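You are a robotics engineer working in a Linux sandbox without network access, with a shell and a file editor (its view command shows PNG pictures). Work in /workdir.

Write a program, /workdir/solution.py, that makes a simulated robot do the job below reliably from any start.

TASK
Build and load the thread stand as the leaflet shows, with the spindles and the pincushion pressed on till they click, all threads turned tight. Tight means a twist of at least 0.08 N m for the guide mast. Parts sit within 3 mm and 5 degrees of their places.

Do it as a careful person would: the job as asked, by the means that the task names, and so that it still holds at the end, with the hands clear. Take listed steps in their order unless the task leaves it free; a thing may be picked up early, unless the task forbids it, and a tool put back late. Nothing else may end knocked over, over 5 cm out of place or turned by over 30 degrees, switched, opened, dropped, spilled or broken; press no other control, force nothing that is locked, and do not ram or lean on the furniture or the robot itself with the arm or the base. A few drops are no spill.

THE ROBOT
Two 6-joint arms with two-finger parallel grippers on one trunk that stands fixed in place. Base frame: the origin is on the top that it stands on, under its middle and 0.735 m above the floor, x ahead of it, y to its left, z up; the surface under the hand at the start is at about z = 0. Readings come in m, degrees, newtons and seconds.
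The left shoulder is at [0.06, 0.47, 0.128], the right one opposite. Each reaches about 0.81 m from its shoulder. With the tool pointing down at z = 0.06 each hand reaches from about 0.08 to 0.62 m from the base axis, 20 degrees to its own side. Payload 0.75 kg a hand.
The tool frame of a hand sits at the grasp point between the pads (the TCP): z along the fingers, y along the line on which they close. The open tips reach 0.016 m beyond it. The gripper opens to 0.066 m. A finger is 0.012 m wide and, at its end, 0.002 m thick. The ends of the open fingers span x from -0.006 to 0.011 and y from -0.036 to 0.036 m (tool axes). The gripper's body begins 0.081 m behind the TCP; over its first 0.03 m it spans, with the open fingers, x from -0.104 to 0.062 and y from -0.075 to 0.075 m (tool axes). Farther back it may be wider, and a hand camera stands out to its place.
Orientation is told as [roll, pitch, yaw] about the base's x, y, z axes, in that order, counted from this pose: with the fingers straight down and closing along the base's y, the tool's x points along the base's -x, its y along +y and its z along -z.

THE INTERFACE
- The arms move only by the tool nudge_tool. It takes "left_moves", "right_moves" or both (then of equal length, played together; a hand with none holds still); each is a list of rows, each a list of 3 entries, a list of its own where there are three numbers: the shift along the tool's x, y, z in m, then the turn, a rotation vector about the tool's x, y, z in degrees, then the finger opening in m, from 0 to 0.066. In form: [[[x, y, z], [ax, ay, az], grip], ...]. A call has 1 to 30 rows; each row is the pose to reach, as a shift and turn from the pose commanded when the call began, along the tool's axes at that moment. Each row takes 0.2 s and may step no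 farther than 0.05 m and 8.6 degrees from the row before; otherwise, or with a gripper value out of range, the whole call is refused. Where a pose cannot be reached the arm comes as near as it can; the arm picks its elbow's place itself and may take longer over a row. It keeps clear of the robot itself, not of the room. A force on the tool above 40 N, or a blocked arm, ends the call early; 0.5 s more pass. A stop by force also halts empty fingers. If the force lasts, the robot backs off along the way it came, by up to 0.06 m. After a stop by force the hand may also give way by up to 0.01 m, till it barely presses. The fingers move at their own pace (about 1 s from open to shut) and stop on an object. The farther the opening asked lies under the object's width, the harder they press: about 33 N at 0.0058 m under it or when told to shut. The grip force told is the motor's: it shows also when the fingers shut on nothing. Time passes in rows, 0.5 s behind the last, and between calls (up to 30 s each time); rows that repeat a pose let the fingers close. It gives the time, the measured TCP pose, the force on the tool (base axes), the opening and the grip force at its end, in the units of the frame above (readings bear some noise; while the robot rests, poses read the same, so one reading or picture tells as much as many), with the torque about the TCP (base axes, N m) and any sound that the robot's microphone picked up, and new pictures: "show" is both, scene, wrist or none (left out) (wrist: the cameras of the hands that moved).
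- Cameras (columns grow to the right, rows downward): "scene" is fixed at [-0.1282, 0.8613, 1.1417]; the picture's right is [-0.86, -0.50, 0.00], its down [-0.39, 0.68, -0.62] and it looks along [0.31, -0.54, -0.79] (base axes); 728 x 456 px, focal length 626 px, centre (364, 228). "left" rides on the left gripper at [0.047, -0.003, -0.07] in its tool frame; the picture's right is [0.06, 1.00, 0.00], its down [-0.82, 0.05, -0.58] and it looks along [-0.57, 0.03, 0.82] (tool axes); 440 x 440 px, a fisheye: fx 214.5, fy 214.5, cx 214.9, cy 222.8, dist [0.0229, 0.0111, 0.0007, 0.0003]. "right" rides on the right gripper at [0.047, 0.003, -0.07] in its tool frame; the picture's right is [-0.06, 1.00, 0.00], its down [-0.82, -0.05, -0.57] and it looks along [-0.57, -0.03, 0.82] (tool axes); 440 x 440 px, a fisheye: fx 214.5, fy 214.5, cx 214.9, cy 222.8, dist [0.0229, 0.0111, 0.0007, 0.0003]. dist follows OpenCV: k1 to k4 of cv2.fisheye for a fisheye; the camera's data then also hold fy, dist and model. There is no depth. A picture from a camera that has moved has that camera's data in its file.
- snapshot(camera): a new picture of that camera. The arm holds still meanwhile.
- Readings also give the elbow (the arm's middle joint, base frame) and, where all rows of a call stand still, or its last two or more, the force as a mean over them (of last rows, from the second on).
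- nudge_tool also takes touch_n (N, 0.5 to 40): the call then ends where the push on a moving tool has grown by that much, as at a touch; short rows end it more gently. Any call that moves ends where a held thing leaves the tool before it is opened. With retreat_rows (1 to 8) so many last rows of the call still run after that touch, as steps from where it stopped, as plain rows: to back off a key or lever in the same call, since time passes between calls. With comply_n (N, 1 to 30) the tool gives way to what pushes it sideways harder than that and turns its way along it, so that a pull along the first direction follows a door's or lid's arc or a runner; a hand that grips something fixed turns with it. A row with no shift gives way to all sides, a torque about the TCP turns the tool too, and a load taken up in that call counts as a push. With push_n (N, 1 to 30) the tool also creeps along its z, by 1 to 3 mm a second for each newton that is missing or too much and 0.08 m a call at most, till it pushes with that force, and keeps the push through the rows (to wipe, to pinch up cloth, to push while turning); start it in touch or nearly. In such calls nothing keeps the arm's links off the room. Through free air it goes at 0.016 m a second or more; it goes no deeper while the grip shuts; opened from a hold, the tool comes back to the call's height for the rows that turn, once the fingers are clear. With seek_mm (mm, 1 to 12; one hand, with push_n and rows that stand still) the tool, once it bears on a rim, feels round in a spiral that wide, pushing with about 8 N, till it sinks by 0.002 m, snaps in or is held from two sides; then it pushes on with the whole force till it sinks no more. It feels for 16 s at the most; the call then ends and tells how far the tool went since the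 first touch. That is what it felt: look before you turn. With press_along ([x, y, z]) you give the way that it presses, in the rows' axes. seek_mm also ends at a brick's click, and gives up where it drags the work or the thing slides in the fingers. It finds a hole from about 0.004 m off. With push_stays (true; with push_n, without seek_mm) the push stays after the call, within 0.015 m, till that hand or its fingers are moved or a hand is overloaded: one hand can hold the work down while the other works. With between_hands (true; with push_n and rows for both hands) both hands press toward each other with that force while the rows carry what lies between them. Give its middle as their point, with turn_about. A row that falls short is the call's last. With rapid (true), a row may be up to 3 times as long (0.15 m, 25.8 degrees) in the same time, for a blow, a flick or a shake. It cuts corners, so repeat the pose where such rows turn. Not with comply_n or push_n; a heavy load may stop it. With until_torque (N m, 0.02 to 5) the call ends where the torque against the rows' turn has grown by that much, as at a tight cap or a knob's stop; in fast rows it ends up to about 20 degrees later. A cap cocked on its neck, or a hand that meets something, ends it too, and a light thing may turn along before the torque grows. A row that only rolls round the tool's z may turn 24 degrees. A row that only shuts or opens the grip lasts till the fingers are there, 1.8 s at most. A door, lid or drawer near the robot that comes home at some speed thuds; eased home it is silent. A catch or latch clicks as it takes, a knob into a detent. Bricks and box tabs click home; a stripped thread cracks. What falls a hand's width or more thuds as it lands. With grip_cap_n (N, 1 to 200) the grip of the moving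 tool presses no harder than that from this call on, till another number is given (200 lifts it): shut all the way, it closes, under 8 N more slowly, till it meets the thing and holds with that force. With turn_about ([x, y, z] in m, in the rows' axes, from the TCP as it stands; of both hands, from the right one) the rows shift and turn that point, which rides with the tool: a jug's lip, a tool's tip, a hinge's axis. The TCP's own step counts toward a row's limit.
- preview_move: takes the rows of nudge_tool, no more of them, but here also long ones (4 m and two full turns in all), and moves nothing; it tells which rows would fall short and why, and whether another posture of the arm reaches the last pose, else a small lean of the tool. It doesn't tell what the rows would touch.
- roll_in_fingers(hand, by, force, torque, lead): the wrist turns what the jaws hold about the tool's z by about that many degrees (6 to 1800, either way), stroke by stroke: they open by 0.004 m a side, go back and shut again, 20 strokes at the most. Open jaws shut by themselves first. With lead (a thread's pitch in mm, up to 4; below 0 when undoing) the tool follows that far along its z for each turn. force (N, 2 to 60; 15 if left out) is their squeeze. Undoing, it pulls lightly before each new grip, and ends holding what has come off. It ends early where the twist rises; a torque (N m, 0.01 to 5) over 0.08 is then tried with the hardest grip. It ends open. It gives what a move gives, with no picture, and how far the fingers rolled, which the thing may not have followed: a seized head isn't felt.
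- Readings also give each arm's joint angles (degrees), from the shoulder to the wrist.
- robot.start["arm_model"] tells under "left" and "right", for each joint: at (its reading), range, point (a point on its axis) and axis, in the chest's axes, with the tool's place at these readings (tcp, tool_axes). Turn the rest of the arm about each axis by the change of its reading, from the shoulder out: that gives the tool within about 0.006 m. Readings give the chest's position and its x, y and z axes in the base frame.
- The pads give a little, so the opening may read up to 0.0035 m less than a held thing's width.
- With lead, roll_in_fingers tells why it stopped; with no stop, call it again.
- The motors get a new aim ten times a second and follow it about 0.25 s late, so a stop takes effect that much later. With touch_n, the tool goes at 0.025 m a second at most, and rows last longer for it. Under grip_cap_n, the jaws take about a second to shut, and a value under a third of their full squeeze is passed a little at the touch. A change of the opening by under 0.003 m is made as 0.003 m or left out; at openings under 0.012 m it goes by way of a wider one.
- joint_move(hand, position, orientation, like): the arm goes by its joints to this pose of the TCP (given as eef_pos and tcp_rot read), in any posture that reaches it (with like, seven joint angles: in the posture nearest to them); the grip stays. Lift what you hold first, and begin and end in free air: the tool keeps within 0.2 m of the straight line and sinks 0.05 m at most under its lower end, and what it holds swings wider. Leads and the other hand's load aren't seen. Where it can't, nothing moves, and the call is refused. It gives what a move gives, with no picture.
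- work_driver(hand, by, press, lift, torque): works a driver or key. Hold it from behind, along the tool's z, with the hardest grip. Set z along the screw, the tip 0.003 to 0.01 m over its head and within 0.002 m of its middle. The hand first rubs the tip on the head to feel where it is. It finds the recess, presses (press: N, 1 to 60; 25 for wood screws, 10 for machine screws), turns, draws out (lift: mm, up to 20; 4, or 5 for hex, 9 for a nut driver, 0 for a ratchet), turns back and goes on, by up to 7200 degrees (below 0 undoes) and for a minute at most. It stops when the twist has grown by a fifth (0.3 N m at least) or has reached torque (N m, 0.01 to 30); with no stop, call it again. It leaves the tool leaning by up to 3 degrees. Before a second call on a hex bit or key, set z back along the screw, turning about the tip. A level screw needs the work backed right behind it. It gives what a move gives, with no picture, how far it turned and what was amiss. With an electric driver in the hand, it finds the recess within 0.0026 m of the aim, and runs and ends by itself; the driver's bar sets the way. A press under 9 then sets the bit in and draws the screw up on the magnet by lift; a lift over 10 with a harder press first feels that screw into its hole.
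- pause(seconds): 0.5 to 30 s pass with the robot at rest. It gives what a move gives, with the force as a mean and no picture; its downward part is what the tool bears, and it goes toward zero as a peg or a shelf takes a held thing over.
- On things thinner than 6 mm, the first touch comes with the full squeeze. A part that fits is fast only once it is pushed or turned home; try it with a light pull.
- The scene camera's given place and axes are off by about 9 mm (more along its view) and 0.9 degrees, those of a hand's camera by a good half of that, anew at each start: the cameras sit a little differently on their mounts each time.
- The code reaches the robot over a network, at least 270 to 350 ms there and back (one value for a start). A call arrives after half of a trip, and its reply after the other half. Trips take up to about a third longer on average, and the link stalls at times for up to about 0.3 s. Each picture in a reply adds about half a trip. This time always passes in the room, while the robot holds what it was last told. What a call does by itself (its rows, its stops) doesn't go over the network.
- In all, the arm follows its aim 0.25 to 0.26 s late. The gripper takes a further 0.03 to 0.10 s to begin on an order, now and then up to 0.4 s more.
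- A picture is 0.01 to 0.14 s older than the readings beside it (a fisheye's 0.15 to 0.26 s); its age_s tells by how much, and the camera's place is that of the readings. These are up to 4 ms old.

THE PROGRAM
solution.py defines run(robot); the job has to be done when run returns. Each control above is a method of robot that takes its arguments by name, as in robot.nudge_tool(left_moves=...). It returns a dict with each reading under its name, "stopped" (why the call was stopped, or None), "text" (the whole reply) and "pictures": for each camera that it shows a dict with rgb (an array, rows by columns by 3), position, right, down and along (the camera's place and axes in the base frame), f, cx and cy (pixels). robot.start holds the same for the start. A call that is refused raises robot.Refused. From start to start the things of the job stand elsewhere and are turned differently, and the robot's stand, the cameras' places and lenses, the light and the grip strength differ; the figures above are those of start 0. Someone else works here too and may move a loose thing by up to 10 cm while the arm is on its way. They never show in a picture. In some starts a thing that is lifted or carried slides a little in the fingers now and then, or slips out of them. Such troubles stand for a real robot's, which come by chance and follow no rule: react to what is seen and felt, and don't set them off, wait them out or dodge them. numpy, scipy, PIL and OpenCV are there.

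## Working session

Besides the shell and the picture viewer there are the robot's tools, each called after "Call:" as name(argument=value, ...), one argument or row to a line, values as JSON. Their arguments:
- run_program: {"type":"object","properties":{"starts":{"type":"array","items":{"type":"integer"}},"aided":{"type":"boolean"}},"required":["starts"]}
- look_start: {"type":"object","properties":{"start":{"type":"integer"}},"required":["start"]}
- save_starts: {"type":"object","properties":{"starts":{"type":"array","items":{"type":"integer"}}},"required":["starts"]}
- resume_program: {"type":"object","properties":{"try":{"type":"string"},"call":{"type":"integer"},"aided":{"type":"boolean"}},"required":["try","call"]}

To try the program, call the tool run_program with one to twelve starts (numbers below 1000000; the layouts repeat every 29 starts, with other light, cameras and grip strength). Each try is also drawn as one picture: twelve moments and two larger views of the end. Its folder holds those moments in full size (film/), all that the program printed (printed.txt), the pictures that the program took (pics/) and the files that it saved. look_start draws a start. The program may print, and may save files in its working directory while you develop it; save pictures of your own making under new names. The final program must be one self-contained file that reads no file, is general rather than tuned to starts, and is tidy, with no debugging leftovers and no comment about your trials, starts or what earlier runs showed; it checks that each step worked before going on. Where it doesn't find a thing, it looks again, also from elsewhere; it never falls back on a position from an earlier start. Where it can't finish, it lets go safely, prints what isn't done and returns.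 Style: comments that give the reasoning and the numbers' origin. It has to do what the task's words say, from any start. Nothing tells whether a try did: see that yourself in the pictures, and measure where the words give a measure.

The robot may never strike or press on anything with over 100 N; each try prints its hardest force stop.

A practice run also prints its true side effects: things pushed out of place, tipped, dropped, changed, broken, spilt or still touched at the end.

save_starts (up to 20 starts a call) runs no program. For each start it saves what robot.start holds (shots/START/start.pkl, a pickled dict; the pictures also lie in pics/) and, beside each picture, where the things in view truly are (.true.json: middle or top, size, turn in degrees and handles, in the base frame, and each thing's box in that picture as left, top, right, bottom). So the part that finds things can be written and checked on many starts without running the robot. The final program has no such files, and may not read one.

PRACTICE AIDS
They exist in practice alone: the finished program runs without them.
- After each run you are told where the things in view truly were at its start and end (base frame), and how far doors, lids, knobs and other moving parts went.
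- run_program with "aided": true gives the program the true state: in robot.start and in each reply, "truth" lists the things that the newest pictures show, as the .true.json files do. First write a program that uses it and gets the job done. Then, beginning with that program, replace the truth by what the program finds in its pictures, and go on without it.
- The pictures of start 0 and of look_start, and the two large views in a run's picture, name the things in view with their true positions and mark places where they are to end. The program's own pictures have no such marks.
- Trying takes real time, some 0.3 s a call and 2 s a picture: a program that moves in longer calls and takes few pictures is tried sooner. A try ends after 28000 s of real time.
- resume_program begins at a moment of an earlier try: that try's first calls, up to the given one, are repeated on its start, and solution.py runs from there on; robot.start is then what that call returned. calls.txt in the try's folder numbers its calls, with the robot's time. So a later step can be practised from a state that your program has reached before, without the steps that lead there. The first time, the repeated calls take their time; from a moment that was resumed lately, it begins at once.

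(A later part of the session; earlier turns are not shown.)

```bash
cd /workdir && cat src/p7_planning.py
```

```text
# ----------------------------------------------------------------------------
# Planning: which poses suit an arm, and how far the hand keeps from things.
# ----------------------------------------------------------------------------
HAND_BODY = np.vstack([solid.points(0.018) for solid in HAND.solids[:-1]])
# A finger's cross-section at some z: x from and to, y (outward from the pad's face) from and to.
FINGER_SECTIONS = np.array([(-72, -20, 20, 5, 29), (-55, -27, 29, 5, 29), (-40, -22, 24, 4, 26), (16, -3, 9, 0, 2)])
FINGER = MM * np.array([(x, y, z) for z in (16, 12, 7, 1, -6, -14, -23, -33, -44, -55, -68)
                        for section in [[np.interp(z, FINGER_SECTIONS[:, 0], c) for c in FINGER_SECTIONS.T[1:]]]
                        for x in np.linspace(*section[:2], 3 if z > 0 else 5) for y in section[2:]])
LOOSE_TOP = 0.095  # over the tallest loose part, a cone on the mat
NEAR = 0.04  # what is farther off than this is of no concern
Bulk = namedtuple("Bulk", "points margins")


def bulk(opening=None, load=None):
    """Points on the hand, with its fingers if an opening is given, and on what it holds.
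    Their margins allow for the gaps between them and for the errors of calibration."""
    parts = [(HAND_BODY, np.full(len(HAND_BODY), 0.008))]
    if opening is not None:
        parts += [((FINGER + opening / 2 * EY) * [1, side, 1], 0.002 + 0.04 * (0.016 - FINGER[:, 2])) for side in (1, -1)]
    if load is not None:
        parts += [(apply(load.in_hand, load.kind.points), np.full(len(load.kind.points), 0.003))]
    return Bulk(*map(np.concatenate, zip(*parts)))


def placed(tools, body):
    """The points of a bulk at each of these tool poses."""
    tools = np.asarray(tools)
    return body.points @ tools[:, :3, :3].transpose(0, 2, 1) + tools[:, None, :3, 3]


def lowest(tools, body):
    return placed(tools, body)[..., 2].min(1)


def clearance(scene, tools, body, things):
    """For each tool pose, how far the hand stays from the things and from the ground."""
    points = placed(tools, body)
    margins = np.broadcast_to(body.margins, points.shape[:2])
    # A fingertip may all but graze the ground or the plate, so a gap to them counts fourfold.
    level_margins = 2.2 * (margins - 0.002)
    gaps = np.minimum(4 * (points[..., 2] - scene.ground(points) - level_margins), NEAR)
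    gaps = np.minimum(gaps, scene.off_walls(points) - margins)
    for thing in things:
        corners = thing.points
        low, high = corners.min(0) - NEAR, corners.max(0) + NEAR
        near = points[..., 2] < high[2]
        near[near] = ((points[near] > low) & (points[near] < high)).all(1)
        local = apply(inverse(thing.pose), points[near])
        for solid in thing.kind.solids if len(local) else ():
            distance = solid.distance(local)
            gap = 4 * (distance - level_margins[near]) if solid is PLATE.solids[0] else distance - margins[near]
            gaps[near] = np.minimum(gaps[near], gap)
    return gaps.min(1)


# From the shoulder to the wrist. The stretched arm has 0.606 m, but the nearer it comes to that,
# the farther the play of its joints throws the tool.
FINE_SPAN, FULL_SPAN = 0.572, 0.59
# Farther back than this, the right upper arm meets the wall behind it.
SHOULDER_LIMIT = {"left": -35 * DEG, "right": -12 * DEG}


def strain(hand, tool, limit=FULL_SPAN):
    """How ill a pose suits the arm: 0 at best, about 1 near a limit, infinite beyond it."""
    span = norm(tool[:3, 3] - HAND_LENGTH * tool[:3, 2] - SHOULDER[hand])
    if span > limit:
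        return np.inf
    _, shoulder, _, roll, pitch, spin = joints_for(hand, tool) / DEG
    # With the forearm rolled by 90 degrees, the last four joints can't move the tool along its axis.
    if shoulder * DEG < SHOULDER_LIMIT[hand] or not 22 < pitch < 119 or abs(spin) > 165 or abs(roll) > 68:
        return np.inf
    return ((max(0, span - 0.5) / 0.065) ** 2 + (max(0, 45 - pitch) / 25) ** 2 + (min(0, shoulder + 5) / 30) ** 2
            + 0.5 * (roll / 80) ** 2 + 0.3 * (spin / 165) ** 2)


def crowding(gap):
    """The cost of a clearance: 0 from 12 mm on, infinite under 0."""
    return np.where(gap < 0, np.inf, 2 * np.maximum(0, 1 - gap / 0.012) ** 2)


def holding(height, lean, pad=PAD):
    """The tool's pose in the frame of a part that it holds at this height and lean."""
    return pose(height * UP, tool_axes(0, lean)) @ pose(-pad)


def best_station(scene, hand, tools, opening, rise, things, thing=None, limit=FULL_SPAN):
    """Of these tool poses, the one that the hand can best come down to from rise m above,
    as (cost, index). Only the hand's body has to keep off the thing that it is about."""
    costs = np.array([strain(hand, tool, limit) if tool[2, 2] < -0.45 else np.inf for tool in tools])
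    for index in np.flatnonzero(np.isfinite(costs)):
        lean = angle_between(tools[index][:3, 2], -UP)
        costs[index] += 0.3 * strain(hand, shifted(tools[index], rise * UP)) + (lean / (50 * DEG)) ** 2
        if scene.retries:  # each further try favours another side to come from
            costs[index] += 0.4 * (1 + np.cos(2 * yaw_of(tools[index]) + 2.4 * scene.retries))
    gaps = np.full(len(tools), NEAR)
    for height in np.linspace(0, rise, int(rise / 0.035) + 2):
        live = np.flatnonzero(np.isfinite(costs) & (gaps >= 0))
        if len(live):
            raised = pose(height * UP) @ np.asarray(tools)[live]
            gaps[live] = np.minimum(gaps[live], clearance(scene, raised, bulk(opening), things))
            if thing is not None and height == 0:
                gaps[live] = np.minimum(gaps[live], clearance(scene, raised, bulk(), [thing]))
    costs += crowding(gaps)
    return costs.min(), int(costs.argmin())


def within_reach(hand, tool):
    """The pose, drawn toward the shoulder or pushed from it as far as the arm needs, or None."""
    outward = unit((tool[:3, 3] - SHOULDER[hand]) * [1, 1, 0])
    trials = (shifted(tool, shift * outward) for shift in sorted(np.linspace(-0.2, 0.2, 21), key=abs))
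    return next((trial for trial in trials if strain(hand, trial) < np.inf), None)


def swing(hand, a, b, arch):
    """Rows from a to b along which every joint turns evenly, but for the forearm, which rises by arch on the way."""
    first, last = joints_for(hand, a), joints_for(hand, b)

    def poses(count):
        return [forward(hand, first + part * (last - first) - arch * np.sin(np.pi * part) * np.eye(6)[2])
                for part in np.linspace(0, 1, count)]

    rough = poses(9)
    twists = np.array([to_twist(inverse(p) @ q) for p, q in zip(rough, rough[1:])])
    count = 8 * max(np.linalg.norm(twists[:, :3], axis=1).max() / ROW_SHIFT,
                    np.linalg.norm(twists[:, 3:], axis=1).max() / ROW_TURN)
    return poses(int(count) + 2)[1:-1] + [b]


def route(scene, arm, goal, things):
    """Rows to a pose in free air: up, across and down. They keep 0.03 m from all things where
    they can, as the arm cuts corners, and over the cones' height, as things may have been moved."""
    start, body = arm.tool, bulk(max(arm.grip, arm.width), arm.load)
    allowed = min(0.005, clearance(scene, [start, goal], body, things).min() - 0.002)

    def cost_of(path):
        gaps = clearance(scene, path, body, things)
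        return 0.02 * len(path) + (np.maximum(0, 1 - gaps / 0.03) ** 2).sum() if gaps.min() >= allowed else np.inf

    def way_out(end, height, shifts):
        """The best straight way from an end of the route up to a height: (cost, its upper end)."""
        if end[2, 3] >= height and len(shifts) == 1:
            return 0.0, end
        tops = [within_reach(arm.hand, shifted(end, [*shift, max(0, height - end[2, 3])])) for shift in shifts]
        return min(((cost_of(between(end, top, 0.02)), top) for top in tops if top is not None),
                   key=lambda option: option[0], default=(np.inf, None))

    best = (np.inf, None)
    slanted = [0.08 * about_z(angle)[:2, 0] for angle in DEG * np.arange(0, 360, 45)]
    for shifts, arch in (([(0, 0)], 0), (slanted, 0), ([(0, 0)], 15 * DEG), ([(0, 0)], 30 * DEG)):
        for height in np.arange(min(start[2, 3], goal[2, 3]), 0.42, 0.035) if best[0] > 5 else ():
            (rising, up), (sinking, over) = way_out(start, height, shifts), way_out(goal, height, shifts)
            if rising + sinking < best[0]:
                across = swing(arm.hand, up, over, arch)
                cost = rising + sinking + cost_of(across) + 0.3 * np.clip((LOOSE_TOP - lowest(across, body)) / 0.03, 0, 1).sum()
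                if cost < best[0]:
                    best = cost, (between(start, up, 0.02, ROW_TURN) + [up] if up is not start else []) + across + (
                        [over] + between(over, goal, 0.015, ROW_TURN) if over is not goal else [])
    if best[1] is None:
        raise Trouble(f"the {arm.hand} hand has no free way")
    return best[1]


def viewpoint(scene, hand, point, earlier):
    """A pose from which the hand sees a point well and from elsewhere than the earlier eyes,
    as (cost, pose). It stays over the cones' height."""
    tools = [pose(point, tool_axes(yaw, lean)) @ pose((aside, 0, -distance))
             for yaw in DEG * np.arange(0, 360, 20) for lean in DEG * np.array([-40, -20, 0, 20])
             for distance in (0.14, 0.2) for aside in (0.0, 0.07)]
    tools = [tool for tool in tools if strain(hand, tool) < np.inf]
    if not tools:
        return np.inf, None
    eyes = (tools @ scene.calibration.camera_in_tool(hand))[:, :3, 3]
    rays = np.linspace(point + 0.04 * unit(eyes - point), eyes, 30, axis=1)
    costs = (np.array([0.5 * strain(hand, tool) for tool in tools]) + 5 * np.linalg.norm(eyes - point, axis=1)
             + 3 * (1 - unit(eyes - point)[:, 2])
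             + crowding(np.minimum(clearance(scene, tools, bulk(OPEN), scene.things) - 0.015,
                                   lowest(tools, bulk(OPEN)) - LOOSE_TOP)))
    for thing in scene.things:
        costs += thing.distance(rays).min(1) < 0.012
    if earlier:
        costs += 2 * np.maximum(0, 1 - np.linalg.norm(eyes[:, None] - earlier, axis=2).min(1) / 0.12)
    return costs.min(), tools[costs.argmin()]


def backdrops(scene, arm):
    """Poses, the best first, at which the camera sees the foot of what the hand holds against bare table."""
    foot, body = arm.load.in_hand[:3, 3], bulk(arm.width, arm.load)
    eye = scene.calibration.camera_in_tool(arm.hand)[:3, 3]
    spots = np.mgrid[0.1:0.72:0.04, -0.5:0.62:0.04, 0:1].reshape(3, -1).T
    bare = ((abs(apply(inverse(scene.mat), spots)[:, :2]) - MAT_HALF).max(1) > 0.025) & (scene.on_table(spots) > 0.05)
    spots = spots[bare & (np.min([thing.distance(spots) for thing in scene.things], 0) > 0.03)]
    options = []
    for spot, yaw in itertools.product(spots, DEG * np.arange(-90, 91, 30)):
        rotation = about_z(yaw) @ arm.tool[:3, :3]
        ray = rotation @ (foot - eye)
        tool = pose(spot + ray * (LOOSE_TOP + 0.01) / min(ray[2], -0.01) - rotation @ foot, rotation)
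        options.append((0.5 * strain(arm.hand, tool) + 5 * norm(tool[:3, 3] - arm.tool[:3, 3]) + 0.3 * abs(yaw), spot, tool))
    for cost, spot, tool in sorted(options, key=lambda option: option[0]):
        ray = np.linspace(spot, apply(tool, foot), 12)
        if (np.isfinite(cost) and min(thing.distance(ray).min() for thing in scene.things) > 0.02
                and clearance(scene, [tool], body, scene.things)[0] > 0.025):
            yield tool


def spun(kind, where):
    """The poses of a part that can't be told from this one."""
    return where @ np.array([pose(rotation=about_z(angle)) for angle in DEG * np.arange(0, 360, 10 if kind.round else 180)])


def turned_like(kind, where, hold, tool):
    """The tool's pose at this hold on a part, spun round it to be most like another pose."""
    rest = where[:3, :3].T @ tool[:3, :3] @ hold[:3, :3].T
    angle = np.arctan2(rest[1, 0] - rest[0, 1], rest[0, 0] + rest[1, 1])
    return where @ pose(rotation=about_z(angle if kind.round else np.pi * round(angle / np.pi))) @ hold


PICK_GAP, RELEASE_GAP = 0.015, 0.009  # by how much the fingers open beyond a part's width
# where: the part's pose; rise: from how high it comes down; limit: of the arm's span there
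Goal = namedtuple("Goal", "where rise limit")
Move = namedtuple("Move", "cost hand thing hold goal")
NO_MOVE = Move(np.inf, None, None, None, None)


def pick_rise(thing):
    return 0.053 if thing.kind is MAST else 0.075


def pick_opening(thing):
    across = thing.kind.width if thing.tilt < 50 * DEG else 2 * thing.kind.radius
    return min(OPEN, across + PICK_GAP)


def pick_station(scene, hand, thing, hold):
    tools = spun(thing.kind, thing.pose) @ hold
    cost, index = best_station(scene, hand, tools, pick_opening(thing), pick_rise(thing), scene.without(thing), thing)
    return cost, tools[index]


def place_station(scene, hand, thing, hold, goal):
    tools = spun(thing.kind, goal.where) @ hold
    cost, index = best_station(scene, hand, tools, thing.kind.width + RELEASE_GAP, goal.rise,
                               scene.without(thing), limit=goal.limit)
    return cost, tools[index]


def holds_of(kind, leans):
    # A mast is screwed on by rolling the wrist, so it has to lie on the wrist's axis.
    return [(3.0 * (kind is MAST and lean != 0), holding(kind.grip, lean * DEG, PAD * [0, 1, 1] if kind is MAST else PAD))
            for lean in leans]


def best_move(scene, thing, goals, penalties=None):
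    """The hand, the hold and the goal with which a part is best taken and put down."""
    picks, best = [], NO_MOVE
    leans = range(-50, 51, 10) if thing.tilt < 50 * DEG else range(-150, 151, 5)
    for hand, (cost, hold) in itertools.product(SIDE, holds_of(thing.kind, leans)):
        cost += pick_station(scene, hand, thing, hold)[0]
        picks += [(cost, hand, hold)] * bool(np.isfinite(cost))
    picks.sort(key=lambda pick: pick[0])
    for goal, penalty in zip(goals, penalties or [0] * len(goals)):
        for cost, hand, hold in picks:
            if cost + penalty < best.cost - 0.3:
                cost += penalty + place_station(scene, hand, thing, hold, goal)[0]
                best = Move(cost, hand, thing, hold, goal) if cost < best.cost else best
    return best


def discomfort(hand, xy):
    """0 in the ring round a shoulder in which its hand works best, 1 at 0.07 m outside of it."""
    return (np.maximum(0, abs(np.linalg.norm(xy - SHOULDER[hand][:2], axis=-1) - 0.39) - 0.09) / 0.07) ** 2


def free_spots(scene, thing, tilt, hands, keep_out):
    """Level places with room round them that these hands reach, as goals and their penalties."""
    kind, others, found = thing.kind, scene.without(thing) + list(keep_out), []
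    grid = np.mgrid[0.12:0.53:0.02, -0.44:0.58:0.02].reshape(2, -1).T
    grid = grid[sum(discomfort(hand, grid) for hand in hands) < 6]
    for yaw in DEG * np.arange(0, 360 if tilt else 1 if kind.round else 180, 30 if tilt else 15):
        rotation = about_z(yaw) @ about_y(tilt)
        outline = cv2.convexHull(np.float32((kind.points - kind.middle) @ rotation[:2].T))[:, 0]
        rim = np.vstack([np.linspace(a, b, int(norm(b - a) / 0.02) + 1, False) for a, b in zip(outline, np.roll(outline, 1, 0))])
        points = np.dstack([grid[:, None] + rim + 0.008 * unit(rim), np.full((len(grid), len(rim)), 0.016)])
        floor = scene.ground(points)
        room = np.min([other.distance(points).min(1) for other in others], 0)
        costs = (sum(discomfort(hand, grid) for hand in hands) + 3 * np.maximum(0, 1 - room / 0.055) ** 2
                 + 1.5 * np.linalg.norm(grid - thing.middle[:2], axis=1) + (floor[:, 0] == 0) * (2 if kind is HOLDER else 0.3))
        usable = (np.ptp(floor, axis=1) == 0) & (room > 0.008) & (scene.on_table(points).min(1) > 0.06)
        found += [(costs[i], grid[i], rotation) for i in np.flatnonzero(usable)]
    chosen = []
    for cost, xy, rotation in sorted(found, key=lambda spot: spot[0]):
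        if len(chosen) < 16 and all(norm(xy - other) > 0.03 or other_rotation is not rotation for _, other, other_rotation in chosen):
            chosen.append((cost, xy, rotation))
    return [Goal(scene.rested(kind, xy, rotation), 0.06, FULL_SPAN) for _, xy, rotation in chosen], [cost for cost, _, _ in chosen]


# ----------------------------------------------------------------------------
# Where the base should stand. A mast can be screwed on only with the hand straight
# down, and only the left hand reaches the rack, so both studs have to be near it.
# ----------------------------------------------------------------------------
MOUNTS = np.array([*STUDS, PEG, *HOLES, *PINS])
PLATE_RIM = Solid(PLATE_HALF / MM, 10, 10).points(0.02)
# What two hands can pinch to slide the base: a place on it, the pads' height and the width.
HANDLES = [(pin, 0.0105, 0.005) for pin in PINS[::2]] + [(stud, 0.0085, 0.006) for stud in STUDS] + [(PEG, 0.0085, 0.008)]
Slide = namedtuple("Slide", "path bent grips blockers")


def awkwardness(scene, where):
    """Under 1 where the whole job can be done with the base at this pose."""
    reach = np.linalg.norm(apply(where, MOUNTS)[:, :2] - SHOULDER["left"][:2], axis=1)
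    inset = (MAT_HALF - abs(apply(inverse(scene.mat) @ where, MOUNTS)[:, :2])).min()
    room = min(thing.distance(apply(where, PLATE_RIM)).min() for thing in scene.all(RACK) + scene.all(EASEL))
    return ((max(0, reach[:2].max() - 0.49) / 0.025) ** 2 + (max(0, reach.max() - 0.52) / 0.04) ** 2
            + (max(0, 0.29 - reach.min()) / 0.05) ** 2 + (max(0, 0.006 - inset) / 0.008) ** 2
            + (max(0, 0.05 - room) / 0.03) ** 2)


def plate_path(start, end, bent, count):
    """A straight way, or one that is bent so as to begin along x and to end along y."""
    turned, shift = wrap(yaw_of(end) - yaw_of(start)), end[:2, 3] - start[:2, 3]
    return [flat_pose(*(start[:2, 3] + (part + bent * part * (1 - part) * np.array([1, -1])) * shift),
                      yaw_of(start) + part * turned, MAT_TOP) for part in np.linspace(0, 1, count)]


def in_the_way(scene, path):
    """The things that the base would touch along a path, or stand too near to at its end."""
    found, back = [], np.array([inverse(where) for where in path])
    for thing in scene.things:
        if thing.kind is not PLATE and thing.carrier is None and norm(thing.middle - path[0][:3, 3]) < 0.7:
            points = thing.points
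            points = points[points[:, 2] < 0.06][::2]
            local = np.einsum("pij,nj->pni", back[:, :2, :3], points) + back[:, None, :2, 3]
            gaps = np.linalg.norm(np.maximum(abs(local) - PLATE_HALF, 0), axis=-1).min(1)
            if gaps.min() < min(0.012, gaps[0] - 0.002) or gaps[-1] < 0.025:
                found.append(thing)
    return found


def best_slide(scene):
    """The slide that brings the base to a good place with the least turning and clearing."""
    start, options = scene.plate.pose, []
    for x, y, yaw in itertools.product(np.arange(0.24, 0.42, 0.012), np.arange(0.0, 0.32, 0.016), DEG * np.arange(0, 360, 15)):
        end, turned = flat_pose(x, y, yaw, MAT_TOP), abs(wrap(yaw - yaw_of(start)))
        if turned < 110 * DEG and np.linalg.norm(apply(end, STUDS)[:, :2] - SHOULDER["left"][:2], axis=1).max() < 0.56:
            options.append((4 * awkwardness(scene, end) + 1.5 * turned + 5 * norm(end[:3, 3] - start[:3, 3]), end))
    ranked = []
    for cost, end in sorted(options, key=lambda option: option[0])[:300]:
        for bent in (False, True):
            path = plate_path(start, end, bent, 7)
            blockers = in_the_way(scene, path)
            if not any(thing.kind in (RACK, EASEL, POST, FOOT) for thing in blockers):
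                clearing = sum(1.0 if thing.kind.round else 1.5 for thing in blockers)
                ranked.append((cost + 0.2 * bent + clearing, Slide(path, bent, None, blockers)))
    best = (np.inf, None)
    for cost, slide in sorted(ranked, key=lambda option: option[0])[:50]:
        if cost < best[0] - 1.5:
            effort, grips = best_grips(scene, slide.path, scene.without(*slide.blockers))
            best = (cost + effort, slide._replace(grips=grips)) if cost + effort < best[0] else best
    if best[1] is None:
        raise Trouble("the base can't be slid to where the left hand reaches both studs")
    return best[1]


def best_grips(scene, path, things):
    """For each hand a handle's width and the tool's pose in the plate's frame, such that both
    can follow the path; with the cost of that."""
    taken = [thing.seat[:2, 3] for thing in things if thing.carrier is scene.plate]
    riding = [thing for thing in things if scene.plate in (thing, thing.carrier)]
    standing, choices = [thing for thing in things if thing not in riding], {}
    for hand in SIDE:
        choices[hand] = []
        for place, height, width in HANDLES:
            if all(norm(place[:2] - xy) > 0.01 for xy in taken):
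                holds = [pose(place, about_z(spin)) @ holding(height, lean) for spin in DEG * np.arange(0, 360, 30)
                         for lean in DEG * np.array([-15, 0, 15, 30])]
                costs = np.array([max(strain(hand, where @ hold) for where in path[::3]) + 1 + hold[2, 2] for hold in holds])
                for index in np.argsort(costs)[:6]:
                    if np.isfinite(costs[index]):
                        tools, body = [where @ holds[index] for where in path], bulk(width + PICK_GAP)
                        gap = min(clearance(scene, tools, body, standing).min(), 0.006 + clearance(scene, tools[:1], body, riding)[0])
                        hover = max(strain(hand, shifted(tool, 0.06 * UP)) for tool in tools[::6])
                        choices[hand].append((costs[index] + crowding(gap) + 0.2 * hover, width, holds[index]))
    best = (np.inf, None)
    for left, right in itertools.product(choices["left"], choices["right"]):
        if left[0] + right[0] < best[0] and hands_apart([where @ left[2] for where in path[::3]], [where @ right[2] for where in path[::3]]):
            best = left[0] + right[0], {"left": left[1:], "right": right[1:]}
    return best


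def hands_apart(lefts, rights):
    """The robot stops its hands about 0.15 m apart, and the arms must not cross."""
    for left, right in zip(lefts, rights):
        wrists = apply(left, -HAND_LENGTH * UP) - apply(right, -HAND_LENGTH * UP)
        if (norm(left[:3, 3] - right[:3, 3]) < 0.165 or norm(wrists) < 0.21 or wrists[1] < 0.08
                or Thing(HAND, right).distance(apply(left, HAND_BODY)).min() < 0.045):
            return False
    return True
```

```bash
cd /workdir && cat src/p6_finding.py; cat dev.py
```

```text
# ----------------------------------------------------------------------------
# Finding things. Where the pictures, laid out on a level plane, agree on a
# part's colour, its outline is tried in each way in which it can lie.
# ----------------------------------------------------------------------------
CELL = 0.0025
TABLE = np.stack(np.meshgrid(np.arange(TABLE_NEAR, 0.8, CELL), np.arange(-0.6, 0.65, CELL), indexing="ij"), -1)


def from_above(views, height, feature):
    """The mean of feature(view), a picture, over the views, as laid out on a level plane.
    A view counts the more, the nearer it is. Gives also the sum of the weights."""
    points = np.dstack([TABLE, np.full(TABLE.shape[:2], height)])
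    total, weights = 0, 1e-3
    for view in views:
        pixels = view.pixels(points).astype(np.float32)
        weight = view.shows(pixels) * (0.3 / np.linalg.norm(points - view.camera[:3, 3], axis=-1)) ** 2
        total = total + weight * cv2.remap(np.float32(feature(view)), pixels, None, cv2.INTER_LINEAR)
        weights = weights + weight
    return total / weights, weights


def best_rectangle(image, half, rim, yaws):
    """x, y and yaw of the rectangle in which the image stands out most from a rim round it."""
    size = int((norm(half) + 2 * rim) / CELL)
    grid = CELL * np.mgrid[-size:size + 1, -size:size + 1].transpose(1, 2, 0)
    found = []
    for yaw in yaws:
        beyond = (abs(grid @ about_z(yaw)[:2, :2]) - half).max(-1)
        inner, outer = (-rim < beyond) & (beyond < 0), (0 < beyond) & (beyond < rim)
        score = cv2.filter2D(image, -1, inner / inner.sum() - outer / outer.sum(),
                             borderType=cv2.BORDER_REPLICATE)
        found.append((score.max(), *TABLE.reshape(-1, 2)[score.argmax()], yaw))
    return np.array(max(found)[1:])


def logarithm(view):
    return np.log(cv2.GaussianBlur(np.float32(view.rgb), (0, 0), 0.7) + 6)


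def darkness(view):
    level = logarithm(view).mean(2)
    return np.clip(np.percentile(level[view.free > 0], 90) - level, 0, 0.6)


def plate_tint(view):
    tint = logarithm(view) @ [-1, 0.5, 0.5]
    return np.clip(tint - np.median(tint[view.free > 0]), -0.05, 0.25)


def likeness(rgb, colour):
    """From 0 to 1 for each white-balanced pixel: how much it is of this colour."""
    red, green, blue = np.moveaxis(rgb, -1, 0)
    tone = (red - green + 1j * (blue - (red + green) / 2)) / ((red + green + blue) / 3 + 8) / colour.tone
    return np.clip(abs(tone) / 0.3 - 1, 0, 1) * np.exp(-0.5 * (np.angle(tone) / colour.spread) ** 2)


def spots(view, size, operation):
    """How much darker (black hat) or brighter (top hat) than round about the things are that
    are narrower than size px in every direction; edges and stripes don't count."""
    level, line = logarithm(view).min(2), np.eye(size, dtype=np.uint8)
    lines = np.ones((1, size), np.uint8), np.ones((size, 1), np.uint8), line, line[::-1].copy()
    return np.min([cv2.morphologyEx(level, operation, line) for line in lines], 0)


def evidence(kind, view):
    if kind.colours:
        rgb = cv2.GaussianBlur(np.float32(view.rgb / view.white), (0, 0), 0.8)
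        return np.max([likeness(rgb, colour) for colour in kind.colours], 0)
    # A white holder is bright on the mat; on the white table, only its dark bore gives it away.
    amid_white = cv2.erode(darkness(view), np.ones((13, 13))) < 0.3
    bore = cv2.dilate(spots(view, 13, cv2.MORPH_BLACKHAT) * amid_white, np.ones((5, 5)))
    return 3 * (np.clip(bore - 0.1, 0, 0.3) + np.clip(spots(view, 35, cv2.MORPH_TOPHAT) - 0.3, 0, 0.1))


def masked(view, things):
    """A copy of the view without what these things cover."""
    view = copy.copy(view)
    view.free = view.free.copy()
    for thing in things:
        view.cover(thing.points)
    return view


def views_of(point, views, things, count=4):
    """The nearest views that show a point, without what stands before it."""
    found = []
    for view in sorted(views, key=lambda view: norm(view.camera[:3, 3] - point)):
        eye = view.camera[:3, 3]
        if len(found) < count and view.shows(view.pixels(point)):
            ray = np.linspace(point, eye, 40)[1:]
            found.append(masked(view, [thing for thing in things if thing.kind not in (PLATE, EASEL)
                                       and 0 < thing.distance(ray).argmin() and thing.distance(ray).min() < 0.15]))
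    return found


def colour_match(kind, views, where):
    """How well the side of a part that faces the cameras shows its colours, from 0 to 1. Of two
    colours, the second begins 10.5 mm above the foot, as on the pincushion; each has to be there."""
    matches, zones = [], []
    for view in views:
        toward = unit(apply(inverse(where), view.camera[:3, 3]) - kind.middle)
        # Rays from a little inside the part toward the camera; what counts is where they leave it.
        rays = (0.85 * kind.skin + 0.15 * kind.middle)[:, None] + np.linspace(0, 2 * kind.radius, 24)[:, None] * toward
        inside = np.cumsum(kind.distance(rays) < 0.001, 1).argmax(1)
        points = rays[np.arange(len(rays)), inside][inside < 8]
        if kind in CONES:  # the flange is white
            points = points[points[:, 2] > 0.005]
        pixels = view.pixels(apply(where, points))
        rgb, zone = view.colours(pixels) / view.white, (points[:, 2] > 0.0105) * (len(kind.colours) - 1)
        matches += list(np.choose(zone, [likeness(rgb, colour) for colour in kind.colours])[view.shows(pixels)])
        zones += list(zone[view.shows(pixels)])
    counts = np.bincount(zones, minlength=1)
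    return (np.bincount(zones, matches, 1) / (counts + 1))[counts >= 0.3 * counts.max()].min()


def fit_pose(kind, views, where, shift, rise, tilt, spin=0.0):
    """The part's pose near a guess that is so uncertain, and its merit from 0 to 1: the
    share of its edges that is found, lessened if its colour is missing."""
    if not views:
        return where, 0.0
    spread, middle = np.r_[shift, shift, rise, tilt, tilt, spin], apply(where, kind.middle)
    cameras = [inverse(view.camera) for view in views]

    def part_at(z):
        step = spread * z[:6]
        return pose(middle + step[:3], where[:3, :3] @ turn(step[3:])) @ pose(-kind.middle)

    def place(z):
        # Each picture may be off by about a pixel against the others.
        part, slips = part_at(z), 0.2 * DEG * z[6:].reshape(-1, 2)
        return [pose(rotation=turn([*slip, 0])) @ camera @ part for slip, camera in zip(slips, cameras)]

    def merit_of(fit):  # a few edge points, or a pose far from the guess, prove little
        return fit.found.sum() / (fit.seen.sum() + 12) - 0.01 * max(0, fit.z[:6] @ fit.z[:6] - 8)

    fit = fit_outlines([(view, kind.outline) for view in views], place, 6 + 2 * len(views))
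    merit = merit_of(fit)
    if kind.colours and 0.2 < merit < 0.7:
        close = fit_outlines([(view, any_shade(kind.outline)) for view in views], place, len(fit.z), fit.z)
        if merit_of(close) - 0.1 > merit:  # it has more edges to choose from
            fit, merit = close, merit_of(close) - 0.1
    if kind.colours:
        match = colour_match(kind, views, part_at(fit.z))
        if DEBUG: DEBUG(kind.name, 'tilt %.0f edges %.2f colour %.2f' % (angle_between(part_at(fit.z)[:3, 2], UP) / DEG, merit, match))
        merit *= min(1.0, 0.3 + 1.3 * match)  # bores and tubes take up a part of it
    return part_at(fit.z), merit


def plate_place(views):
    """x, y and yaw of the plate, from its tint; the wooden peg tells its ends apart."""
    x, y, yaw = best_rectangle(from_above(views, MAT_TOP + PLATE_TOP, plate_tint)[0],
                               PLATE_HALF, 0.02, DEG * np.arange(0, 180, 4))
    warmth = from_above(views, MAT_TOP + PLATE_TOP + 0.005, lambda view: evidence(CUSHION, view))[0]
    pegs = [apply(flat_pose(x, y, yaw + half_turn), PEG)[:2] for half_turn in (0, np.pi)]
    yaw += np.pi * np.argmax([warmth[np.linalg.norm(TABLE - peg, axis=-1) < 0.016].max(initial=0) for peg in pegs])
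    return x, y, wrap(yaw)


def easel_pose(views, mat):
    """The easel stands 0.03 m behind the mat and leans back by 30 degrees. The dark panel
    of its leaflet lies 0.05 m up the slope and 0.1 m to the right of the middle."""
    slope = mat @ pose((0, MAT_HALF[1] + 0.029, -MAT_TOP), turn(-30 * DEG * EX))
    along = np.arange(-0.15, 0.35, 0.004)
    points = apply(slope, np.stack(np.broadcast_arrays(along[:, None], 0, np.linspace(0.03, 0.07, 5)), -1))
    total, count = 0, 0.3
    for view in views:
        pixels = view.pixels(points).astype(np.float32)
        total = total + view.shows(pixels) * cv2.remap(darkness(view), pixels, None, cv2.INTER_LINEAR)
        count = count + view.shows(pixels)
    panel = along[gaussian_filter1d((total / count).mean(1), 10).argmax()]
    return slope @ pose((panel - 0.1, 0, 0))


SURE = 0.45  # a merit that wrong places stay well under
DEBUG = None


class Scene:
    """What is known to be on the table, apart from what the hands hold."""

    def __init__(self, calibration):
        self.calibration = calibration
        self.plate = Thing(PLATE, None)
        self.retries = 0  # how often the step at hand has failed
        self.things = [Thing(POST, np.eye(4))] + [Thing(FOOT, pose(shoulder * [1, 1, 0])) for shoulder in SHOULDER.values()]

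    @property
    def mat(self):
        return self.calibration.frame("mat")

    def all(self, kind):
        return [thing for thing in self.things if thing.kind is kind]

    def loose(self, kind):
        return [thing for thing in self.all(kind) if thing.carrier is not self.plate]

    def without(self, *left_out):
        return [thing for thing in self.things if thing not in left_out]

    def forget(self, thing):
        self.things = [other for other in self.things if thing not in (other, other.carrier)]

    def update(self):
        """Move the plate to where the filter has it, and all things along with their carriers."""
        self.plate.pose = self.calibration.frame("plate")
        for thing in self.things:
            if thing.carrier is not None:
                thing.pose = thing.carrier.pose @ thing.seat

    def landmarks(self, eye, mounted):
        """Outlines, in the plate's frame, of what an eye sees of those mounted parts that have no play.
        The more is mounted, the less shows of the plate itself."""
        for thing in mounted:
            if thing.kind not in (HOLDER, BAR, *CONES):
                edges = any_shade(thing.kind.outline)(apply(inverse(thing.pose), eye))
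                if thing.kind in RODS:  # lower down, they mirror what is behind them
                    edges = edges[edges[:, 2] > 2 * thing.kind.middle[2] - 0.03]
                # Points that lie within about 3 px of each other tell no more than one.
                edges = edges[np.unique(np.round(70 * unit(apply(thing.pose, edges[:, :3]) - eye)), True, axis=0)[1]]
                rays = np.linspace(apply(thing.pose, edges[:, :3]), eye, 60, axis=1)
                hidden = [other.distance(rays).min(1) < 0.002 for other in self.without(thing) if other.carrier is self.plate]
                edges = edges[~np.any(hidden + [np.zeros(len(edges))], 0)]
                edges[:, :3] += thing.seat[:3, 3]
                yield lambda _, edges=edges: edges

    def ground(self, points):
        """The height of the mat, or of the bare table, under points."""
        return MAT_TOP * (abs(apply(inverse(self.mat), points)[..., :2]) < MAT_HALF).all(-1)

    def on_table(self, points):
        """How far points are from the table's nearest edge."""
        left = TABLE_HALF[0] + apply(inverse(self.mat), points)[..., 0]
        return np.min([self.off_walls(points), left, points[..., 0] - TABLE_NEAR], 0)

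    def off_walls(self, points):
        """How far points are from the walls, which stand along the table's right and far edges."""
        return (TABLE_HALF - apply(inverse(self.mat), points)[..., :2]).min(-1)

    def levels(self, kind):
        """What a part can lie on: each a frame in its top face and its half sizes."""
        blocks = [(thing.pose, thing.kind.solids[0].half) for thing in self.all(PLATE) + self.all(RACK) if kind is not RACK]
        return [(self.mat, MAT_HALF)] + [(shifted(where, 2 * half[2] * UP), half[:2]) for where, half in blocks]

    def rested(self, kind, xy, rotation):
        """The pose of a part so turned, with its middle over xy, let down till it touches."""
        where = pose((*xy, 0), rotation) @ pose(-kind.middle)
        points = apply(where, kind.points)
        floor = np.max([top[2, 3] * (abs(apply(inverse(top), points)[:, :2]) < half).all(1)
                        for top, half in self.levels(kind)], 0)
        return shifted(where, (floor - points[:, 2]).max() * UP)

    def lying(self, kind, xy, yaw=0.0):
        """The ways in which a part can lie at a place, the likeliest first: each a pose, how
        uncertain its tilt is, and a handicap for the freedom that this gives the fit."""
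        flat = self.rested(kind, xy, about_z(yaw))
        yield flat, 0.5 * DEG, 0.0
        for (top, half), axis in itertools.product(self.levels(kind), (0, 1)):
            local = apply(inverse(top) @ flat, kind.points)
            sign = np.sign(local[:, axis].mean())
            beyond = sign * local[:, axis] - half[axis]
            if beyond.min() < 0.005 and beyond.mean() > -0.006 and abs(local[:, 1 - axis]).min() < half[1 - axis]:
                # With its middle past an edge, it tips over that edge till its far side lands.
                for reach in beyond.max() + np.array([-0.003, 0.003]):
                    slope = np.arcsin(min(0.7, MAT_TOP / max(reach, MM)))
                    tipped = turn(slope * sign * np.cross(UP, top[:3, axis])) @ about_z(yaw)
                    yield self.rested(kind, xy, tipped), 0.2 * slope + DEG, 0.03
        for tilt in kind.rests:
            for heading in np.arange(0, 2 * np.pi, np.pi / 6) if tilt < 3 else [0]:
                yield self.rested(kind, xy, about_z(heading) @ about_y(tilt)), (9 if tilt < 3 else 2) * DEG, 0.06

    def identify(self, kind, views, xy, shift, yaw=0.0, last=None):
        """The best of the ways in which a part can lie near xy, or lay when last seen: (merit, pose)."""
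        best, spin = (-1.0, None), 0 if kind.round else 2 * DEG
        guesses = list(self.lying(kind, xy, yaw))
        if last is not None and angle_between(last[:3, 2], UP) > 2 * DEG:
            guesses.insert(0, (self.rested(kind, xy, last[:3, :3]), 2 * DEG, 0.01))
        for guess, tilt, handicap in guesses:
            if best[0] < 0.85 - 2 * handicap:
                where, merit = fit_pose(kind, views, guess, shift, 0.0007 + 0.02 * tilt, tilt, spin)
                if not handicap:  # it stands flat, which tells its height and tilt better than a picture
                    where = self.rested(kind, apply(where, kind.middle)[:2], about_z(yaw_of(where)))
                best = max(best, (merit - handicap, where), key=lambda entry: entry[0])
        return best

    def find(self, kind, views, count=1):
        """The best few places, as (merit, pose), for parts of a kind that are not known yet."""
        height = 0.034 if kind is HOLDER else MAT_TOP + kind.middle[2]
        known = [thing for thing in self.things if thing.kind not in (PLATE, POST, FOOT)]
        votes, weights = from_above([masked(view, known) for view in views], height,
                                    lambda view: evidence(kind, view))
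        votes *= weights / (weights + 0.3)
        if not kind.round:
            *xy, yaw = best_rectangle(votes, kind.solids[0].half[:2], 0.02, DEG * np.arange(0, 180, 3))
            return [self.identify(kind, views_of(np.r_[xy, height], views, known), xy, 0.005, yaw)]
        inner, outer = (cv2.GaussianBlur(votes, (0, 0), part * kind.radius / CELL) for part in (0.28, 1.0))
        points = np.dstack([TABLE, np.full(votes.shape, 0.04)])
        votes = (inner - outer) * (self.on_table(points) > 0.025)
        for thing in self.things:
            votes[thing.distance(points) < 0.2 * kind.radius] = 0
        found = []
        while len(found) < count + 3 and sum(merit > SURE for merit, _ in found) < count and votes.max() > 0.1:
            xy = TABLE.reshape(-1, 2)[votes.argmax()]
            merit, where = self.identify(kind, views_of(np.r_[xy, height], views, known, 3), xy, 0.3 * kind.radius)
            if DEBUG: DEBUG('==', kind.name, xy / MM, votes.max(), merit)
            votes[np.linalg.norm(TABLE - xy, axis=-1) < 1.7 * kind.radius] = 0
            if all(norm(apply(where, kind.middle) - apply(other, kind.middle)) > 0.02 for _, other in found):
                found.append((merit, where))
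        return sorted(found, key=lambda entry: -entry[0])[:count]
"""development helpers: load the parts, draw fits"""
import glob,sys,pickle,time,os
os.environ['OMP_NUM_THREADS']='1'; os.environ['OPENBLAS_NUM_THREADS']='1'
for _f in sorted(glob.glob(os.environ.get('SRC','/workdir/src')+'/p*.py')): exec(compile(open(_f).read(),_f,'exec'),globals())
np.set_printoptions(precision=2,suppress=True,linewidth=200)
def overlay(view,items,k=2,crop=None,mask=False,gamma=.75):
    """items: (pose in world, outline)"""
    im=cv2.resize(view.rgb,None,fx=k,fy=k,interpolation=cv2.INTER_CUBIC); im=np.uint8(255*(im/255)**gamma)
    if mask: m=cv2.resize(view.free,None,fx=k,fy=k,interpolation=cv2.INTER_NEAREST)==0; im[m,2]=np.minimum(im[m,2],215)+40
    for M,outline in items:
        C=inverse(view.camera)@M; E=outline(inverse(C)[:3,3]); uv=view.project(apply(C,E[:,:3])); ok=view.shows(uv)
        if not ok.any(): continue
        st,_=edge_profiles(view,C,outline,2); d,h=nearest_edges(st,2)
        for q,g in zip(uv[ok],(h>EDGE_FLOOR)&(abs(d)<1)):
            cv2.circle(im,tuple(np.int32((q+.5)*k*16-8)),14,(0,255,0) if g else (255,0,0),-1,cv2.LINE_AA,4)
    if crop is not None: x,y,w=[int(c*k) for c in crop]; im=cv2.getRectSubPix(im,(2*w,2*w),(x,y))
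    return im
def sheet(ims,cols,out='/workdir/v/m.png'):
    h=max(i.shape[0] for i in ims); w=max(i.shape[1] for i in ims)
    ims=[cv2.copyMakeBorder(np.ascontiguousarray(i),0,h-i.shape[0],0,w-i.shape[1],0) for i in ims]
    while len(ims)%cols: ims.append(np.zeros_like(ims[0]))
    cv2.imwrite(out,np.vstack([np.hstack(ims[i:i+cols]) for i in range(0,len(ims),cols)])[:,:,::-1])

# ---------------- harness
import copy,json
class Spy:
    """wraps the robot: counts and logs calls (without pixels), keeps the truth"""
    def __init__(s,robot,n=0,verbose=True):
        s.r=robot; s.start=robot.start; s.n=n; s.Refused=robot.Refused; s.truth={}; s.verbose=verbose
        s.f=open('log.pkl','wb'); s.t=open('trace.txt','w'); s.rec('start',{},robot.start)
    def rec(s,name,k,r):
        q=dict(r); q.pop('arm_model',None)
        q['pictures']={c:dict(p,rgb=cv2.imencode('.png',p['rgb'])[1]) for c,p in (r.get('pictures') or {}).items()}
        pickle.dump((s.n,name,k,q),s.f); s.f.flush()
        txt=' '.join(l for l in r.get('text','').split('\n') if not l.startswith(('left_','right_','chest','t:','left joints allow','right joints allow','stops so far','hardest press')))
        kk={a:(len(b) if a.endswith('moves') else b) for a,b in k.items()}
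        h='left' if 'left_moves' in k or k.get('hand')=='left' else 'right'
        rd='' if 't' not in r else 't%.1f %s %s F%s T%s w%.1f f%.0f'%(r['t'],np.array(r[h+'_eef_pos'])*1e3,r[h+'_tcp_rot'],r[h+'_ft_force'],r[h+'_wrist_torque'],r[h+'_width']*1e3,r[h+'_finger_force'])
        print(s.n,name,kk,rd,'STOP:'+r['stopped'] if r.get('stopped') else '',txt if name!='snapshot' else '',file=s.t,flush=True)
    def note(s,*a): print('  #',*a,file=s.t,flush=True)
    def __getattr__(s,name):
        f=getattr(s.r,name)
        def g(**k):
            r=f(**k); s.n+=1; s.rec(name,k,r); return r
        return g
def read_log(folder):
    f=open(folder+'/log.pkl','rb'); L=[]
    while True:
        try: n,name,k,r=pickle.load(f)
        except EOFError: return L
        for p in r['pictures'].values(): p['rgb']=cv2.imdecode(p['rgb'],1)
        L.append((n,name,k,r))
def save(rig,name,**extra):
    r=rig.robot; rig.robot=None; rep=rig.reply; rig.reply={k:v for k,v in rep.items() if k not in('pictures','arm_model')}
    pickle.dump((r.n,rig,extra),open(f'cp_{name}.pkl','wb')); rig.robot=r; rig.reply=rep; r.note('checkpoint',name,r.n)
def load(robot,path):
    n,rig,extra=pickle.load(open('/workdir/runs/'+path,'rb')); rig.robot=Spy(robot,n); rig.reply.update(robot.start); return rig,extra
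def start_no(): return int(os.getcwd().split('start')[-1])
def truth0(s):
    allt={}
    for c in ['scene','left','right']:
        for t in json.load(open(f'/workdir/shots/{s%29}/pics/000_{c}.true.json'))['things']: allt[(t['name'],tuple(t['centre']))]=t
    return [t for k,t in sorted(allt.items())]
def side_view(v,origin,xdir,ydir,xr,yr,k=6,grid=10,gamma=.7):
    """rectify onto a plane: ranges in mm, k px/mm, y up"""
    xs=np.arange(xr[0],xr[1],1/k); ys=np.arange(yr[1],yr[0],-1/k); X,Y=np.meshgrid(xs,ys)
    uv=v.pixels(np.array(origin)+MM*(X[...,None]*np.array(xdir)+Y[...,None]*np.array(ydir))).astype(np.float32)
    im=cv2.remap(v.rgb,uv[...,0],uv[...,1],cv2.INTER_CUBIC); im=np.uint8(255*(im/255)**gamma); o=im.copy()
    for x in range(int(np.ceil(xr[0]/grid))*grid,xr[1],grid): c=int((x-xr[0])*k); cv2.line(o,(c,0),(c,9999),(0,255,255),1); cv2.putText(im,str(x),(c+2,12),0,.35,(255,255,0))
    for y in range(int(np.ceil(yr[0]/grid))*grid,yr[1],grid): c=int((yr[1]-y)*k); cv2.line(o,(0,c),(9999,c),(0,255,255),1); cv2.putText(im,str(y),(0,c-2),0,.35,(255,255,0))
    return cv2.addWeighted(im,.8,o,.2,0)
def survey_log(s,run='020'):
    L=read_log(f'/workdir/runs/{run}_start{s}'); cal=Calibration(L[0][3]); V=[]; rep=dict(L[0][3])
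    for n,name,k,r in L[1:]:
        rep.update(r)
        if name=='snapshot' and k['camera']!='scene': h=k['camera']; v=View(h,r['pictures'][h],rep[h+'_width'],cal.mount[h]); cal.locate(v); V.append(v)
    return cal,V
SURVEYS=(0,1,2,6,7,11,13,16,22,24,26,28)

# ---------------- running the job in practice
import traceback
def hook(spy):
    def debug(*a):
        if a[0] in('step','trouble'):
            save(a[1],f'{a[0]}{a[2]}_{spy.n}')
        elif a[0]=='picture':
            _,view,M,kind=a; im=overlay(view,[(M,kind.outline)],k=2)
            cv2.imwrite(f'ov_{spy.n:04d}_{kind.name.replace(" ","_")}.jpg',im[:,:,::-1])
        elif a[0]=='learn': spy.note(*a)
        elif a[0]=='note': spy.note(*a[1:])
    return debug
def main(robot,resume=None,until=None):
    global DEBUG
    t0=time.process_time()
    if resume:
        b,extra=load(robot,resume)
    else: b=Builder(Spy(robot))
    DEBUG=hook(b.robot)
    try:
        if not resume:
            b.search(b.survey()); save(b,f'found_{b.robot.n}')
        if until: del STEPS[until:]; CLICKING[:]=[n for n in CLICKING if n<until] or [0]
        b.build(); print('DONE')
    except Trouble as t: print('GAVE UP',t)
    except Exception: print(traceback.format_exc()[-900:])
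    if not until: b.clear_hands()
    print('calls',b.robot.n,'cpu %.0f'%(time.process_time()-t0),'t',b.reply['t'])
import copyreg
def kind_by_name(n): return next(k for k in [*PARTS,PLATE,EASEL,POST,HAND,FOOT] if k.name==n)
copyreg.pickle(Kind,lambda k:(kind_by_name,(k.name,)))
class End(Exception): pass
class Replay:
    """gives the recorded replies of a try, whatever is asked"""
    Refused=End
    def __init__(s,folder,n=0,stop=10**9,quiet=True):
        s.L=read_log('/workdir/runs/'+folder); s.start=s.L[0][3]; s.L=[e for e in s.L[1:] if e[0]>n]; s.n=n; s.stop=stop; s.quiet=quiet
    def note(s,*a):
        if not s.quiet: print('  #',*a)
    def __getattr__(s,name):
        def g(**k):
            if not s.L or s.n>=s.stop: raise End()
            s.n,nm,kk,r=s.L.pop(0); assert nm==name,(s.n,nm,name); return r
        return g
def views_from(b,folder,calls):
    """views of recorded snapshots, located with b's calibration"""
    rep={}; V=[]
    for n,name,k,r in read_log('/workdir/runs/'+folder):
        rep.update(r)
        if name=='snapshot' and n in calls:
            h=k['camera']; v=View(h,r['pictures'][h],rep[h+'_width'],b.calibration.mount[h]); v.white=b.white[h]; b.calibration.locate(v); v.n=n; V.append(v)
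    return V
def cp(path):
    return pickle.load(open(glob.glob('/workdir/runs/'+path)[-1],'rb'))[1]
def recs(kind=None,ctx=None,runs=None):
    """recorded looks (t74): dicts with run,n,ctx,kind,view,pose(world)"""
    out=[]
    for f in sorted(glob.glob('/workdir/v/rec_*.pkl')):
        run=f.split('rec_')[1][:-4]
        if runs and not any(run.endswith(r) for r in runs): continue
        last=None
        for e in pickle.load(open(f,'rb')):
            if e[0]=='pick': last=e[1]
            if e[0] in('pick','peck','down') or kind and kind not in e[2] or ctx and e[0] not in ctx: continue
            if e[0]=='track': o=dict(in_hand=e[3],doubt=e[4],view=e[5],camera=e[6],bumped=e[7],pose=e[5].tool@e[3],pick=last)
            elif len(e)<7: continue
            else: o=dict(pose=e[3],view=e[4],plate=e[5],mat=e[6])
            o.update(run=run,n=e[1],ctx=e[0],kind=kind_by_name(e[2])); v=o['view']; v.rgb=cv2.imdecode(v.rgb,1); v.free=cv2.imdecode(v.free,0); out.append(o)
    return out
def zoom(o,M=None,outline=None,k=5,w=45,text=''):
    M=o['pose'] if M is None else M; v=o['view']; c=v.pixels(apply(M,o['kind'].middle))
    im=overlay(v,[(M,outline)] if outline else [],k=k,crop=(*c,w)); im=np.ascontiguousarray(im)
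    cv2.putText(im,'%s:%d %s'%(o['run'][-1],o['n'],text),(3,16),0,.55,(255,255,0),2); return im
_logs={}
def snaps(run):
    """call number -> (hand, picture with png, width)"""
    if run not in _logs:
        f=open(f'/workdir/runs/{run}/log.pkl','rb'); D={}; rep={}
        while True:
            try: n,name,k,r=pickle.load(f)
            except EOFError: break
            rep.update(r)
            if name=='snapshot' and k['camera']!='scene': D[n]=(k['camera'],r['pictures'][k['camera']],rep[k['camera']+'_width'])
        _logs.clear(); _logs[run]=D
    return _logs[run]
class State:
    """a dumped moment (t84): .b acts as a Builder without a robot, .view is the look"""
    def __init__(s,run,e):
        s.what,s.n,s.words,s.ctx=e[:4]; s.run=run; d=pickle.loads(e[4]); b=s.b=Builder.__new__(Builder)
        b.calibration,b.scene,b.white,b.done,b.mounted=d['cal'],d['scene'],d['white'],d['done'],d['mounted']; b.note=lambda *a:None
        b.arms={h:type('A',(),dict(hand=h,load=l,jitter=j,width=w,tool=t))() for h,(l,j,w,t) in d['arms'].items()}
        if s.what=='look': s.arm=b.arms[s.words]; s.view=s.view_of(s.n)
        else: s.arm=next((a for a in b.arms.values() if a.load),None)
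    def view_of(s,n):
        h,p,w=snaps(s.run)[n]; v=View(h,dict(p,rgb=cv2.imdecode(p['rgb'],1)),w,s.b.calibration.mount[h]); v.white=s.b.white[h]; s.b.calibration.locate(v); v.n=n; return v
def dumps(run): return pickle.load(open(f'/workdir/v/st_{run}.pkl','rb'))
def states(run,a=0,b=10**9,what=('look',)): return (State(run,e) for e in dumps(run) if a<=e[1]<=b and e[0] in what)
def state_at(run,n,what='look'): return next(states(run,n,n,(what,)))
```

```bash
cd /workdir && diff -r src bak/src_run034 | head -60; ls runs | tail -3
```

```text
diff -r src/p2_edges.py bak/src_run034/p2_edges.py
46a47,57
>     def ray(self, pixel):
>         flat = (np.asarray(pixel, float) - self.centre) / self.focal
>         angle = radius = norm(flat) + 1e-9
>         for _ in range(8):
>             angle = radius / self._radius_factor(angle)
>         return self.camera[:3, :3] @ np.r_[flat / radius * np.sin(angle), np.cos(angle)]
> 
>     def at_height(self, pixel, z):
>         ray = self.ray(pixel)
>         return self.camera[:3, 3] + ray * (z - self.camera[2, 3]) / min(ray[2], -1e-3)
> 
diff -r src/p2b_shapes.py bak/src_run034/p2b_shapes.py
26c26
<     def hides(self, points, eye, beyond=False):
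---
>     def _hidden(self, points, eye, beyond):
49,50c49,50
<         edges = edges[~self.hides(edges[:, :3], eye, beyond=True)]
<         return np.vstack([edges, self.rings[~self.hides(self.rings[:, :3], eye)]])
---
>         edges = edges[~self._hidden(edges[:, :3], eye, True)]
>         return np.vstack([edges, self.rings[~self._hidden(self.rings[:, :3], eye, False)]])
diff -r src/p5_parts.py bak/src_run034/p5_parts.py
74,85c74
<     foot = Round([(25, 0), (25, 4)], BRIGHTER, [(13, 0, DARKER)])
< 
<     def outline(eye):
<         edges = np.vstack([thread.outline(eye), tube.outline(eye)])
<         if eye[2] > 0.03:
<             return edges
<         # One that has fallen over shows its foot instead, and the flange and the thread hide what is behind them.
<         over_flange = edges[:, :3] + (eye - edges[:, :3]) * (edges[:, 2] / (edges[:, 2] - min(eye[2], -MM)))[:, None]
<         shown = (np.hypot(*over_flange[:, :2].T) > 0.025) | (eye[2] > 0)
<         return np.vstack([edges[shown & (edges[:, 2] > MM) & ~thread.hides(edges[:, :3], eye)], foot.outline(eye)])
< 
<     return outline
---
>     return lambda eye: np.vstack([thread.outline(eye), tube.outline(eye)])
diff -r src/p6_finding.py bak/src_run034/p6_finding.py
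108,109d107
<         if kind in CONES:  # the flange is white
<             points = points[points[:, 2] > 0.005]
147c145
<         merit *= min(1.0, 0.3 + 1.3 * match)  # bores and tubes take up a part of it
---
>         merit *= min(1.0, 0.3 + 1.3 * match)  # bores, tubes and flanges take up a part of it
034_start74
034_start80
034_start84
```

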